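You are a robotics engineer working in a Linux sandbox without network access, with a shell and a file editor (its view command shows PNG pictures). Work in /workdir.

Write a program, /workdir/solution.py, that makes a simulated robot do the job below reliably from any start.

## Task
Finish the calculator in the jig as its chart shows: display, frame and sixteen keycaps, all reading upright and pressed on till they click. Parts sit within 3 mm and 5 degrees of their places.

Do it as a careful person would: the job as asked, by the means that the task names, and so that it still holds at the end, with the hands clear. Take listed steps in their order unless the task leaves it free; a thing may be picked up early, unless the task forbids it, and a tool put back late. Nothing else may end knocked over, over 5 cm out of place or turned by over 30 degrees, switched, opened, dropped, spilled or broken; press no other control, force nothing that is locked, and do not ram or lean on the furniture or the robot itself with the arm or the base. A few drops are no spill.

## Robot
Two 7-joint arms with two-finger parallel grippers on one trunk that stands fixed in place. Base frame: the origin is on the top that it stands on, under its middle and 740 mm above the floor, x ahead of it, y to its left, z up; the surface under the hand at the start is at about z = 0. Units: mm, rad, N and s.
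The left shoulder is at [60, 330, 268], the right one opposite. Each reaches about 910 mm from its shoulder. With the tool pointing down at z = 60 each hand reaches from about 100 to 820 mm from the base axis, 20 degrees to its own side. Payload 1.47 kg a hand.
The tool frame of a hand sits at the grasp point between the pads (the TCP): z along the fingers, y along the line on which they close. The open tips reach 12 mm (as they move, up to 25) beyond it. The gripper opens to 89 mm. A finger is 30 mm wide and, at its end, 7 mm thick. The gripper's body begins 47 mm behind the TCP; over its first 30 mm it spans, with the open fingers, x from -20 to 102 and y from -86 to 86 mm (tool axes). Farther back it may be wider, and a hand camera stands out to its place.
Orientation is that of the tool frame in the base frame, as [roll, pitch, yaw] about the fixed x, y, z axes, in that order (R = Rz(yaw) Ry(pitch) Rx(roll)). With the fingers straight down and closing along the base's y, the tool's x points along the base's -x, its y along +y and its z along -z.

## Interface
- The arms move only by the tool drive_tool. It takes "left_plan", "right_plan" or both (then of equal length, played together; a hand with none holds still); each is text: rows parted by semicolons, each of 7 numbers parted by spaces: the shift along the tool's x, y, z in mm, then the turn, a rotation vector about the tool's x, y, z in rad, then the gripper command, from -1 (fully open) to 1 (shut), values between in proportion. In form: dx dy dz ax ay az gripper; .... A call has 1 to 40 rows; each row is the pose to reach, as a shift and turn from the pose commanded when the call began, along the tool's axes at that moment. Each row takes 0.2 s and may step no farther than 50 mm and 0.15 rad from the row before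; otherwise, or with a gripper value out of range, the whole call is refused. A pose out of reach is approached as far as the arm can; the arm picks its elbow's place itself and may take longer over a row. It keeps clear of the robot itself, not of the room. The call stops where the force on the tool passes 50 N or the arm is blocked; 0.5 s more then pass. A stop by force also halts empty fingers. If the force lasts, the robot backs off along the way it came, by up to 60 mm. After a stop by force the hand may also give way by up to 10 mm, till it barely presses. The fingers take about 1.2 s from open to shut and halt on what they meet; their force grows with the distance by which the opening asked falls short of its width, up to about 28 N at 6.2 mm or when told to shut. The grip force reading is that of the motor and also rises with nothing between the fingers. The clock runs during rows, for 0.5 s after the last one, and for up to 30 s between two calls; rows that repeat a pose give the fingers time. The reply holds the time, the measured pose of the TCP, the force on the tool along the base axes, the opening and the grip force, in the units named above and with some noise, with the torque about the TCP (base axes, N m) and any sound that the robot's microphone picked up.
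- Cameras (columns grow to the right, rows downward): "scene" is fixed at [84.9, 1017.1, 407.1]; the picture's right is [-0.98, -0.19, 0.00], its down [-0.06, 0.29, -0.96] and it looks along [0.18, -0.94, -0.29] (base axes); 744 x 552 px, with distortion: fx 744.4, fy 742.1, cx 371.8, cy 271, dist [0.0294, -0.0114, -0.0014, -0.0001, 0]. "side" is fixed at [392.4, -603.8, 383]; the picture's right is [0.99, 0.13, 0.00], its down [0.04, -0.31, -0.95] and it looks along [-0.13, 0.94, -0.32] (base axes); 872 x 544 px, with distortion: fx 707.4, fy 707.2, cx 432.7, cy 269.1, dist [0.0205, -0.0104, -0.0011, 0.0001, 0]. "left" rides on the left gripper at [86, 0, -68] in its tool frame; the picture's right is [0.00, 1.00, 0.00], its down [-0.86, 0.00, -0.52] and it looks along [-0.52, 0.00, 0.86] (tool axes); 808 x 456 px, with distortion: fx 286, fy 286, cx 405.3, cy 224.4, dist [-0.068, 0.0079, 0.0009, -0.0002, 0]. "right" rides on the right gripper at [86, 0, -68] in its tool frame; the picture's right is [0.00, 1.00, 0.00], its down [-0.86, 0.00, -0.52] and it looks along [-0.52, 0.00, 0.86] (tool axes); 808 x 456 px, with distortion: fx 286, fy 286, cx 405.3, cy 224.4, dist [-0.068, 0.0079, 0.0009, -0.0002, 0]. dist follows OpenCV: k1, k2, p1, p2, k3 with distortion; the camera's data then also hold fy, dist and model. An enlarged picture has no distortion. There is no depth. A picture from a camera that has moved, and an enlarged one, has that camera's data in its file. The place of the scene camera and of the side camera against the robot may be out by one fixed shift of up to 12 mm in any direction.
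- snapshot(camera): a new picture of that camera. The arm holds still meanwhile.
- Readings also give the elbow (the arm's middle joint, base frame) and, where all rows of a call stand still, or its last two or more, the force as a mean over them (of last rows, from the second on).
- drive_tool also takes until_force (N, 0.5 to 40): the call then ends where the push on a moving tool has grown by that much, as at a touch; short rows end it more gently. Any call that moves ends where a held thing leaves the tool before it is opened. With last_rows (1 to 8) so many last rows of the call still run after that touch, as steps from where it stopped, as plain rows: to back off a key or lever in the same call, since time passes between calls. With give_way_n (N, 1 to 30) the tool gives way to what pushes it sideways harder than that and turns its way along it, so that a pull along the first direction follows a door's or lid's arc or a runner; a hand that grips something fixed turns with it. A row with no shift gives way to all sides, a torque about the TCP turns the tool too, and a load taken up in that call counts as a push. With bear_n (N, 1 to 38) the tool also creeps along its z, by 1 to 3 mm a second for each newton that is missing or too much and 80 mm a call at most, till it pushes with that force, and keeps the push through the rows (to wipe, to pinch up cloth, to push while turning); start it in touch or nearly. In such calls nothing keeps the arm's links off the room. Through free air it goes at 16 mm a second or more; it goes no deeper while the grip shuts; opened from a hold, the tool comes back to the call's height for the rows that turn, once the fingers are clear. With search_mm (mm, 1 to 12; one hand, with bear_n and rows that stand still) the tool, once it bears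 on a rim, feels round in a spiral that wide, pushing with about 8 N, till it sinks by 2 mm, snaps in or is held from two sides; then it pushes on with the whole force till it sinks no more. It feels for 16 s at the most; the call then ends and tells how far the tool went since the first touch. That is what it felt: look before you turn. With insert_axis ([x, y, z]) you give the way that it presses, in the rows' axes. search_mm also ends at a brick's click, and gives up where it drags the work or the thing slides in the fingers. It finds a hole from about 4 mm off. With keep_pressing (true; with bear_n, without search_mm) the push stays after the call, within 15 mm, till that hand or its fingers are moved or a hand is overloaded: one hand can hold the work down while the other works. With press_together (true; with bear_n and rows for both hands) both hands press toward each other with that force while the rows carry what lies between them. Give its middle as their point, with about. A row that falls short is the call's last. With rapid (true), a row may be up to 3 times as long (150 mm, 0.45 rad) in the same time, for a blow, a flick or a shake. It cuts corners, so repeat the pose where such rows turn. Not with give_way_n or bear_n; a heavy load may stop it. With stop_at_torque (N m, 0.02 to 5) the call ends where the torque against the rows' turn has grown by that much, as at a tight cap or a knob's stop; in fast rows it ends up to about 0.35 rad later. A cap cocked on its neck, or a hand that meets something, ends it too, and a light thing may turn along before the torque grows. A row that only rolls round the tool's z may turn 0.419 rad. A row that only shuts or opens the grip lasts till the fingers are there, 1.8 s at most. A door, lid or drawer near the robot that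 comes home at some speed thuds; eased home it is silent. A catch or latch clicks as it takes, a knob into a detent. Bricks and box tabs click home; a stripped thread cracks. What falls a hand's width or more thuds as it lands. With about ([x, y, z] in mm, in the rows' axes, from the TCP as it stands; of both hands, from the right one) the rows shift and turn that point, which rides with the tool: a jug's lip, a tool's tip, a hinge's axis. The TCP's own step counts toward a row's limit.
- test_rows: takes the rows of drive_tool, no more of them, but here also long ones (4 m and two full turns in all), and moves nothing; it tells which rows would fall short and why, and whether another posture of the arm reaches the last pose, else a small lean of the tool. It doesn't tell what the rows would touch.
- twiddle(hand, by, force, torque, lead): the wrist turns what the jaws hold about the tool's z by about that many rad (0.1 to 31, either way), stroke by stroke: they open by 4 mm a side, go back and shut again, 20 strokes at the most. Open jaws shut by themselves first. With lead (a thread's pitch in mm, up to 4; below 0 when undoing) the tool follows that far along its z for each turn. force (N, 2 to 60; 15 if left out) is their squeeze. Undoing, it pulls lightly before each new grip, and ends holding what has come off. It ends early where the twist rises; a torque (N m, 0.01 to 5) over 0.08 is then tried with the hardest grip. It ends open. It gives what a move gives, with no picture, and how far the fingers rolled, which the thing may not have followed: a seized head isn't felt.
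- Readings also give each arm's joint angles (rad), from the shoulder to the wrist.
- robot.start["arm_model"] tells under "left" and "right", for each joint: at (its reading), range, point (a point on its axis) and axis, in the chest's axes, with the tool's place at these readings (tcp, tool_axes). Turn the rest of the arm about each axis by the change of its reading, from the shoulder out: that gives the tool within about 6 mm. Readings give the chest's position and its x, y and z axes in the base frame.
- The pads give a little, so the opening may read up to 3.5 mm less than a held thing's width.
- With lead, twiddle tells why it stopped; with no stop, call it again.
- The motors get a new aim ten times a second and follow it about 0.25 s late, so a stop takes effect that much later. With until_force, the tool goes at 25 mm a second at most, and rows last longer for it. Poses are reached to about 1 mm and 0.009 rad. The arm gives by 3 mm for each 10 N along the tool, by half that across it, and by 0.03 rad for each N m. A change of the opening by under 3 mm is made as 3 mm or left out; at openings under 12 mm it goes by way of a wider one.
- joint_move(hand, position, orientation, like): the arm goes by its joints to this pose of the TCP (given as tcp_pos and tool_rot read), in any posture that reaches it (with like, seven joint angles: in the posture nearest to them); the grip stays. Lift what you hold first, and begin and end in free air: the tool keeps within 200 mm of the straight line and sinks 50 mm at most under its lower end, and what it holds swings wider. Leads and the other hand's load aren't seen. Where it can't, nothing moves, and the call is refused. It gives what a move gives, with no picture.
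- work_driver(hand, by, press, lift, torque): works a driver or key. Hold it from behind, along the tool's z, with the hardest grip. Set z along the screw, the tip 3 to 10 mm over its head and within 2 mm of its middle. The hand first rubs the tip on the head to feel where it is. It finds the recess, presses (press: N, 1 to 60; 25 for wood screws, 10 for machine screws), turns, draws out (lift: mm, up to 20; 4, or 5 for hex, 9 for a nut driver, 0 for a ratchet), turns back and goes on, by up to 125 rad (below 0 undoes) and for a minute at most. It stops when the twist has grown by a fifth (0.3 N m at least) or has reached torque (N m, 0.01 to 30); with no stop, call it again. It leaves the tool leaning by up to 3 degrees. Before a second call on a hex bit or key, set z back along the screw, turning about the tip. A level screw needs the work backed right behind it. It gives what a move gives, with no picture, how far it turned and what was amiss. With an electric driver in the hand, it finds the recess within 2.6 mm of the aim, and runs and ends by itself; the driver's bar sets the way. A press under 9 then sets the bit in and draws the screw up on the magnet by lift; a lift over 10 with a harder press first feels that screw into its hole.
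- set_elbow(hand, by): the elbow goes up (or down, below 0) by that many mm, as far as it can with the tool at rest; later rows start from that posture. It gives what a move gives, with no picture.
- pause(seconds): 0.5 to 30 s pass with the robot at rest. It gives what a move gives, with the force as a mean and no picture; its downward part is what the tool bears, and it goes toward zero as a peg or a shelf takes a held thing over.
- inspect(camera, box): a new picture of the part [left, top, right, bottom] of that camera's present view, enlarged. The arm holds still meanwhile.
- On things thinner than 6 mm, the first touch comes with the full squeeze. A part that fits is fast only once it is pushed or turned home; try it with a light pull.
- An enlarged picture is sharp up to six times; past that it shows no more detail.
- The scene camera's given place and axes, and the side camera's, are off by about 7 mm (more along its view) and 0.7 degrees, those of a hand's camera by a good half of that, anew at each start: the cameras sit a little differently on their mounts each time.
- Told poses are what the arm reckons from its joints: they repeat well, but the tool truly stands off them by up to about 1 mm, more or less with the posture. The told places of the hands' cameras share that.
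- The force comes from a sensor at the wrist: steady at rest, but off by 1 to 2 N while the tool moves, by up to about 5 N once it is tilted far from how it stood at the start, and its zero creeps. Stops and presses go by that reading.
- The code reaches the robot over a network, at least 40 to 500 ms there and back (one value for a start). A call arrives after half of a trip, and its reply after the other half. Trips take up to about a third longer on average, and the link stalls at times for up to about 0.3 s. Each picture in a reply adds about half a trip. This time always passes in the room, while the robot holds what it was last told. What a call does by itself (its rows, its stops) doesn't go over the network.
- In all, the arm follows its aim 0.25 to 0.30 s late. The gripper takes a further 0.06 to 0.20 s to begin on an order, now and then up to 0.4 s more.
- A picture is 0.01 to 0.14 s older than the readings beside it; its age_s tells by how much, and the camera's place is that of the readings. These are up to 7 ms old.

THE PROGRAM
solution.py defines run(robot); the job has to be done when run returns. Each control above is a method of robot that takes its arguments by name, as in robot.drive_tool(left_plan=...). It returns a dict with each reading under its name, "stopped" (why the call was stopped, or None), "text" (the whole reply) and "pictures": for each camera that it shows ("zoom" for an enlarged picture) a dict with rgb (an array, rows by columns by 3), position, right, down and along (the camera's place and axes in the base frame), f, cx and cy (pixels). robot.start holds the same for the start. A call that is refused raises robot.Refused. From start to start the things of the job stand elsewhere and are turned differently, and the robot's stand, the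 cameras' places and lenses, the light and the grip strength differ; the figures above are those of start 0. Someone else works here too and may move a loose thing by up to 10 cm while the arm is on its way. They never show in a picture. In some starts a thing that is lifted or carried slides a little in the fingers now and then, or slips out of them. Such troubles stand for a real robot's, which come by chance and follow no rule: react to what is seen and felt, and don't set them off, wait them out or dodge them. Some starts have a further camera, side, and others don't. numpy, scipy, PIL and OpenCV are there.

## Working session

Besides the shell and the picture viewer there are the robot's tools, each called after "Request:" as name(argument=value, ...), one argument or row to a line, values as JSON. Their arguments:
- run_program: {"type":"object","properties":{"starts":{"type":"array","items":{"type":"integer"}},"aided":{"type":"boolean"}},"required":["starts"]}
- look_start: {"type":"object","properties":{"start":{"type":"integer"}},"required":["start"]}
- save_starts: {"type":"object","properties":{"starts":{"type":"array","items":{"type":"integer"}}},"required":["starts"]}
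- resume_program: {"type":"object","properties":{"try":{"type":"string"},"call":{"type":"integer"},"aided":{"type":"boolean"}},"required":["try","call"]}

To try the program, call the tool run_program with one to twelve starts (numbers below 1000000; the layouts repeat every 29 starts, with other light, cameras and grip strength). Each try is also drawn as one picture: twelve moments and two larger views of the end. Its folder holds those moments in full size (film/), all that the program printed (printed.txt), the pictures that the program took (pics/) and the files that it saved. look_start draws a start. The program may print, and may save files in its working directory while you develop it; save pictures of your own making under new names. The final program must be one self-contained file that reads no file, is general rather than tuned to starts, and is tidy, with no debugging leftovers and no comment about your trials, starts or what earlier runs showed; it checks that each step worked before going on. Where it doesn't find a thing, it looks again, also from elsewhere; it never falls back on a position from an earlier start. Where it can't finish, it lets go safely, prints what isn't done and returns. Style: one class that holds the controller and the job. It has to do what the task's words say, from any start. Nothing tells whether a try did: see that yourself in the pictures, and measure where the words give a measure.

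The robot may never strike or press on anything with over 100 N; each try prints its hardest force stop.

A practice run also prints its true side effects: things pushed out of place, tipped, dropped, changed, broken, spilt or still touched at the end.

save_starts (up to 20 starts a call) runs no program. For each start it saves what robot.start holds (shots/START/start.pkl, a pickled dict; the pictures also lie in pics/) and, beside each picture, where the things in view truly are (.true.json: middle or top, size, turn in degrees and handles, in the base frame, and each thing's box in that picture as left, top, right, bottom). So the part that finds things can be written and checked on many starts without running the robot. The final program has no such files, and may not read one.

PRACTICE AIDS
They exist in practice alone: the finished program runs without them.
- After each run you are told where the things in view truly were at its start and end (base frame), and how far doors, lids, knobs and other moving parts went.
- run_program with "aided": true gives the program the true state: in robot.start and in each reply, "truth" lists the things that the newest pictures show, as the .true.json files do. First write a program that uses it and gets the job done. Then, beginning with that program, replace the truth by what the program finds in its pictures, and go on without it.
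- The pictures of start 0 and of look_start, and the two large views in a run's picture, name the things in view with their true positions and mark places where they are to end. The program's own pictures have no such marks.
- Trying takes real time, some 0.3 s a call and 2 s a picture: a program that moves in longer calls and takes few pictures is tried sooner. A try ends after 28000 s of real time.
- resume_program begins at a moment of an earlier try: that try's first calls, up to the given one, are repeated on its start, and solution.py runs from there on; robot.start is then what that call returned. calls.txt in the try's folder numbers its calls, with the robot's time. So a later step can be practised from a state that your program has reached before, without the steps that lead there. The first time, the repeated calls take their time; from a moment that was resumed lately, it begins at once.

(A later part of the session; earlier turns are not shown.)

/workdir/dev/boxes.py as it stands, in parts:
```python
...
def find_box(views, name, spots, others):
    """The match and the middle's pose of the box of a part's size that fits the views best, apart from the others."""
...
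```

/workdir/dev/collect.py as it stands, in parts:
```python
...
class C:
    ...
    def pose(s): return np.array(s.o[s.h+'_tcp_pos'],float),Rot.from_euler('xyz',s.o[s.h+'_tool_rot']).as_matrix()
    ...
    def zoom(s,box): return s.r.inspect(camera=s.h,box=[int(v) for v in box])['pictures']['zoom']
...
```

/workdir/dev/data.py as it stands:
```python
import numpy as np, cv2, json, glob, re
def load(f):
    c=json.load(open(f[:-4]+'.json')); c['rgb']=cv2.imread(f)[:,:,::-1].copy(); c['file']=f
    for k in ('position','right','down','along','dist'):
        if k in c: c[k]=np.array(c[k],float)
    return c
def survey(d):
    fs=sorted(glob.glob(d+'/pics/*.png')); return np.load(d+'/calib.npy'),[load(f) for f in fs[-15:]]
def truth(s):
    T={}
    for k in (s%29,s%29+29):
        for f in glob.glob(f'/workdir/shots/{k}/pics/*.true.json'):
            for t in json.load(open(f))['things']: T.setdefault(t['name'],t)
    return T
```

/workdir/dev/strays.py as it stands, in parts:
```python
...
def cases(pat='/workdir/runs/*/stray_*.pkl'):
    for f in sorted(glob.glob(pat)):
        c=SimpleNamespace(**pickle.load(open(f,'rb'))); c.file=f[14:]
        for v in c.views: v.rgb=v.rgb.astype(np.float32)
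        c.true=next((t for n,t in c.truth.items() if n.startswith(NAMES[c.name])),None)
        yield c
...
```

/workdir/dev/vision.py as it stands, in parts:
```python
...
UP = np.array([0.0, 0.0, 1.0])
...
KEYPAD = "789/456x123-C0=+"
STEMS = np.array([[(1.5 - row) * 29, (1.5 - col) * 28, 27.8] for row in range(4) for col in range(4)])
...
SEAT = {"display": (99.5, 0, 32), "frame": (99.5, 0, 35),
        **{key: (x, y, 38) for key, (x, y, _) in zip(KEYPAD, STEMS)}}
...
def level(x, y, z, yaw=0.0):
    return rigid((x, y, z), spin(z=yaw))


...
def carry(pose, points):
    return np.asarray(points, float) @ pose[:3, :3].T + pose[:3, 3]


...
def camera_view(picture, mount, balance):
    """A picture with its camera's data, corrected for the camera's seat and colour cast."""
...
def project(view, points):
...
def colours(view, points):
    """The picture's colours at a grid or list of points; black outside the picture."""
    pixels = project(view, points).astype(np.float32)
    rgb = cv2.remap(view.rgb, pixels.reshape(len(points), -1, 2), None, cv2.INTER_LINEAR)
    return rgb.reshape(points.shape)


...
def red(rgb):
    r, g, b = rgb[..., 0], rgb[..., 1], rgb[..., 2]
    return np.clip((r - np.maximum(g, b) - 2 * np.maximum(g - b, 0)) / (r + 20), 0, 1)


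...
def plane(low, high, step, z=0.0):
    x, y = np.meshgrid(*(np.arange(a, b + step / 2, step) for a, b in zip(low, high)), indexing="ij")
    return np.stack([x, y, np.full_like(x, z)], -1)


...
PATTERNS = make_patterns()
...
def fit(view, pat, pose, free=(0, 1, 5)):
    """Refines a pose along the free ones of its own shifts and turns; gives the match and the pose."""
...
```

View /tmp/a.png

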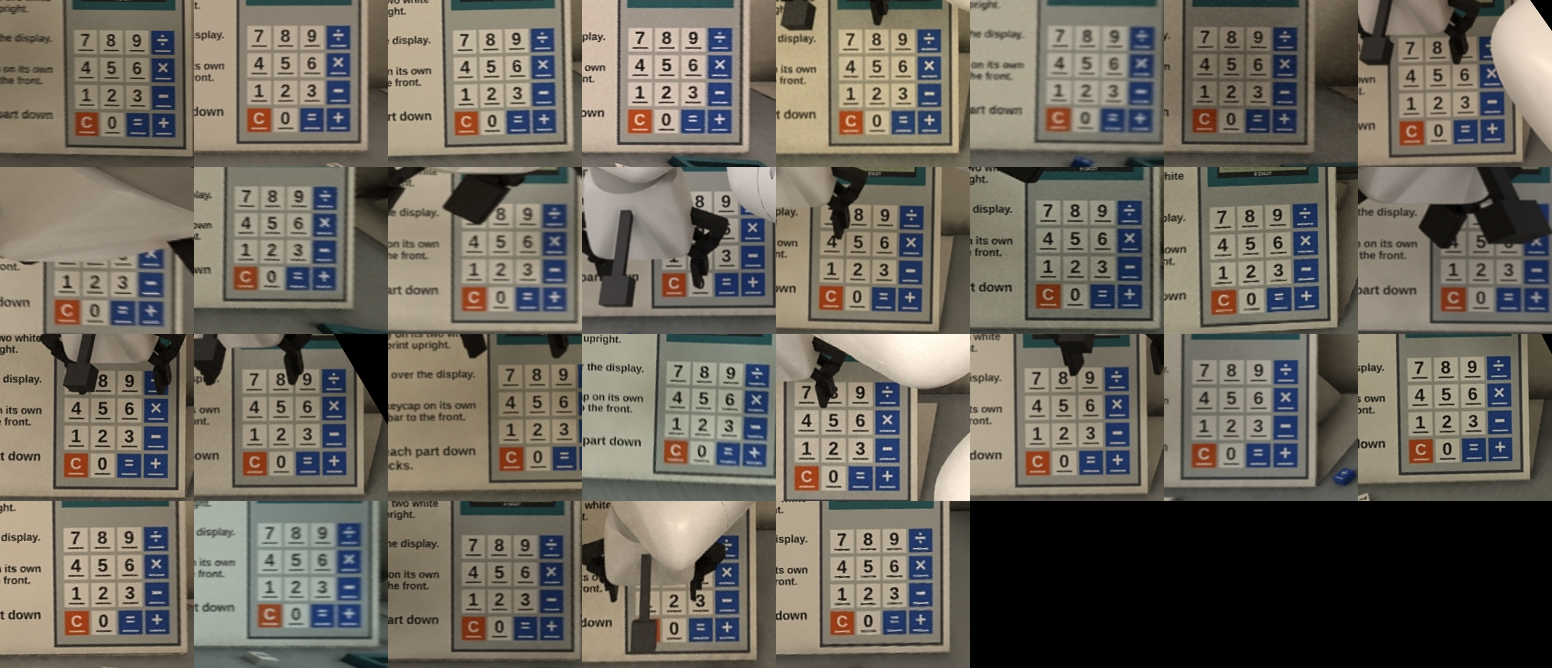

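```bash
cd /workdir/dev && cat > t_false.py <<'P'
import time
from strays import *; from boxes import *
np.set_printoptions(suppress=True,precision=1)
for c in cases(*sys.argv[1:]):
    if c.true is None: continue
    spots=np.vstack([plane(c.spot[:2]-75,c.spot[:2]+75,2.5,z).reshape(-1,3) for z in np.arange(7,48,2.5)])
    loc=carry(np.linalg.inv(c.board),spots); gap=np.maximum(abs(loc[:,:2]-(32,0))-(109,81),0).max(1)
    spots=spots[np.where(gap>12,spots[:,2]<23,(spots[:,2]>26)|(gap>0))]
    known=[carry(p,(0,0,-6.5)) for n,p in c.loose.items() if n!=c.name]+[carry(c.board@level(*SEAT[n]),(0,0,-6.5)) for n in c.seated]
    known+=[np.array(x['centre']) for n,x in c.truth.items()]
    out=[]
    for name in ('5','+','C') if len(c.name)==1 else ({'display':'frame','frame':'display'}[c.name],):
        s,p=find_box(c.views,name,spots,np.array(known) if len(c.name)==1 else np.zeros((0,3)))
        out.append('%s %.2f %s'%(name,s,carry(np.linalg.inv(c.board),p[:3,3]).round()))
    print(c.file,c.name,*out)
P
timeout 550 python3 t_false.py
```

```text
016_start2/stray_0.pkl 6 5 0.43 [15. 15. 43.] + 0.38 [ 52. -39.  25.] C 0.46 [-15.  43.  15.]
016_start2/stray_1.pkl 1 5 0.41 [13. 15. 43.] + 0.37 [-75.  53.  14.] C 0.43 [-43. -12.  16.]
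016_start2/stray_2.pkl x 5 0.45 [ 44. -12.  44.] + 0.35 [ 43. -42.  44.] C 0.44 [-41. -13.  17.]
016_start2/stray_3.pkl 2 5 0.39 [-65. -38.  39.] + 0.43 [-119.  -20.   18.] C 0.42 [-42. -14.  15.]
016_start2/stray_4.pkl - 5 0.43 [ -3. -26.  49.] + 0.45 [-118.  -21.   17.] C 0.43 [-43. -14.  15.]
016_start2/stray_5.pkl 3 5 0.47 [  25. -169.   26.] + 0.44 [ 46. -42.  44.] C 0.45 [-15. -42.  17.]
016_start2/stray_6.pkl 0 5 0.37 [ -5. 160.  26.] + 0.40 [-52.  76.  21.] C 0.37 [ -2. 163.  26.]
016_start5/stray_0.pkl 6 5 0.49 [45. 15. 43.] + 0.41 [ 45. -44.  43.] C 0.50 [ 16. -41.  17.]
016_start5/stray_1.pkl x 5 0.43 [ 42. -15.  43.] + 0.39 [105.  55.  26.] C 0.51 [ 15. -41.  18.]
016_start5/stray_2.pkl 2 5 0.49 [-3. -6. 42.] + 0.39 [ 43. -44.  46.] C 0.49 [ 15. -41.  16.]
016_start5/stray_3.pkl - 5 0.48 [-4. -3. 41.] + 0.36 [-126.  -40.   17.] C 0.48 [-15. -44.  15.]
016_start5/stray_4.pkl 3 5 0.45 [ 54. -93.  18.] + 0.43 [ -95. -184.   18.] C 0.46 [ 54. -94.  18.]
016_start5/stray_5.pkl C 5 0.12 [ 45. 234.  22.] + 0.35 [118.  73.  15.] C 0.42 [ 52. 123.  18.]
016_start5/stray_6.pkl 0 5 0.46 [-58.  93.  18.] + 0.39 [-51.  76.  21.] C 0.41 [ 54. 123.  18.]
017_start6/stray_0.pkl frame display 0.52 [76. 51. 11.]
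017_start6/stray_1.pkl display frame 0.52 [-13. -43.  15.]
017_start7/stray_0.pkl frame display 0.71 [ 48. -86.  16.]
017_start7/stray_1.pkl display frame 0.47 [-47.  -4.  15.]
017_start8/stray_0.pkl frame display 0.59 [ 41. 122.  20.]
017_start8/stray_1.pkl display frame 0.54 [ 49. -62. -10.]
017_start9/stray_0.pkl frame display 0.71 [ 94. 157.   6.]
017_start9/stray_1.pkl display frame 0.44 [-47.  -9.  13.]
```

```bash
cd /workdir && for s in 0 2 3 4; do grep -h calibrate runs/015_start$s/log.txt | cut -c1-200; python3 - runs/015_start$s/log.txt <<'P'
import re,sys,numpy as np
for tag in ('grip True','look_at_held -> True'):
    E=np.array([list(map(float,re.search(r'err \[([^\]]*)\]',l).group(1).split())) for l in open(sys.argv[1]) if tag in l and 'err [' in l and 'w19' in l])
    print(tag,len(E),E.mean(0).round(2),E.std(0).round(2))
P
done; cat runs/015_start3/pics/032_zoom.json | head -c 600; sed -n 1,5p runs/015_start3/calls.txt
```

```text
   35   26 calibrate -> None (array([308.51, 169.48]), np.float64(0.0004), array([-0.138, -1.326,  5.882,  0.001,  0.002, -0.006]))
grip True 15 [-0.3   0.28  0.51] [0.29 0.58 0.03]
look_at_held -> True 15 [-0.43  0.16 -0.27] [0.49 0.5  0.27]
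   40   25 calibrate -> None (array([307.95, 470.14]), np.float64(-0.0005), array([ 4.236, -2.988, -2.123, -0.007, -0.001, -0.004]))
grip True 14 [-0.83  0.34  0.54] [0.46 0.4  0.09]
look_at_held -> True 14 [-0.36  0.01  0.  ] [0.53 0.51 0.43]
   38   25 calibrate -> None (array([308.63, 469.91]), np.float64(0.0006), array([ 3.115, -0.376,  0.695, -0.001,  0.   ,  0.001]))
grip True 16 [-0.66  0.13  0.52] [0.46 0.38 0.08]
look_at_held -> True 16 [-0.46 -0.07 -0.11] [0.3  0.51 0.25]
   39   27 calibrate -> None (array([258.52, 120.02]), np.float64(-0.0004), array([-2.937, -2.947,  0.452,  0.004,  0.007,  0.004]))
grip True 14 [-1.02  0.1   0.53] [0.35 0.18 0.07]
look_at_held -> True 14 [-0.92 -0.07 -0.03] [0.43 0.41 0.31]
{"position": [308.9, 139.0, 303.2], "right": [-1.0, 0.0025, 0.0011], "down": [0.0028, 0.8562, 0.5167], "along": [0.0004, 0.5167, -0.8562], "f": 583.6, "cx": 49.0, "cy": 491.7, "age_s": 0.023}1 1.0 s drive_tool
2 6.5 s drive_tool
3 7.7 s drive_tool
4 8.8 s drive_tool
5 12.8 s drive_tool
```

```bash
cd /workdir/dev && cat > t_stem.py <<'P'
import sys,re,glob
from vision import *
from data import load
np.set_printoptions(suppress=True,precision=2)
def stem_spot(view, point):
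    for _ in range(3):
        grid = plane(point[:2] - 7, point[:2] + 7, 0.25, point[2])
        weight = np.clip((red(colours(view, grid)) - 0.2) / 0.2, 0, 1)
        if not 15 < weight.sum() / 16 < 90:
            return None,0
        point = (grid * weight[..., None]).sum((0, 1)) / weight.sum()
    return point,weight.sum()/16
ims=[]
for d in sys.argv[1:]:
    l=[x for x in open(d+'/log.txt') if 'calibrate' in x][0]
    a=re.findall(r'\[([^\]]*)\]',l); b=eval(a[0]); mount=np.array(eval(a[1])); board=level(*b,0)
    S=[];K=[];A=[]
    for f in sorted(glob.glob(d+'/pics/*zoom.png')):
        p=load(f)
        if not 147<p['position'][2]<156: continue
        v=camera_view(p,mount,np.ones(3))
        plate=np.median(v.rgb[v.rgb.min(-1)>np.percentile(v.rgb.min(-1),70)],axis=0); v=camera_view(p,mount,plate.mean()/plate)
        h=v.pose[:3,2]*(-1,-1,0); h/=np.linalg.norm(h); R=np.array([h,np.cross(UP,h),UP])
        tcp=v.pose[:3,3]-86*h
        i=np.linalg.norm(carry(board,STEMS)[:,:2]-tcp[:2],axis=1).argmin()
        st=carry(board,STEMS[i])
        if np.linalg.norm(st[:2]-tcp[:2])>12: continue
        s,area=stem_spot(v,st)
        if s is None: print('none',f); continue
        S.append(R@(s-st)); A.append(area)
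        if len(ims)<12 and i%4==1: ims.append(cv2.resize(p['rgb'],(400,226)))
        for j in range(i):
            seat=board@level(*SEAT[KEYPAD[j]])
            if np.linalg.norm(seat[:2,3]-st[:2])>45: continue
            px=project(v,carry(seat,PATTERNS['0'].points.reshape(-1,3)))
            if px.min()<0 or (px.max(0)>v.rgb.shape[1::-1]).any(): continue
            sc,po=fit(v,PATTERNS[KEYPAD[j]],seat)
            if sc>0.88: K.append(np.r_[R@(po[:3,3]-seat[:3,3]),S[-1][:2]])
    S=np.array(S);K=np.array(K)
    print(d,'stem',len(S),S.mean(0),S.std(0),'area',np.round(np.percentile(A,(0,50,100))),'keys',len(K),*((K.mean(0),(K[:,3:]-K[:,:2]).mean(0),(K[:,3:]-K[:,:2]).std(0)) if len(K) else ()))
cv2.imwrite('/tmp/a.png',np.vstack([np.hstack(ims[i:i+4]) for i in range(0,12,4)])[:,:,::-1])
P
python3 t_stem.py ../runs/015_start{0,2,3,4}
```

```text
../runs/015_start0 stem 14 [-0.72 -0.16 -0.  ] [0.41 0.46 0.  ] area [33. 41. 47.] keys 9 [-1.07 -0.1   0.   -0.73 -0.2 ] [ 0.34 -0.1 ] [0.7  0.42]
../runs/015_start2 stem 14 [-0.01 -0.07  0.  ] [0.46 0.47 0.  ] area [39. 44. 46.] keys 10 [-0.3  -0.11  0.   -0.08 -0.05] [0.22 0.07] [0.23 0.19]
../runs/015_start3 stem 17 [-0.47  0.08  0.  ] [0.45 0.4  0.  ] area [35. 44. 46.] keys 12 [-0.84 -0.05  0.   -0.47  0.04] [0.37 0.09] [0.23 0.27]
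../runs/015_start4 stem 14 [-0.55  0.11  0.  ] [0.41 0.35 0.  ] area [38. 41. 46.] keys 10 [-0.65  0.25  0.   -0.46  0.09] [ 0.2  -0.16] [0.2 0.2]
```

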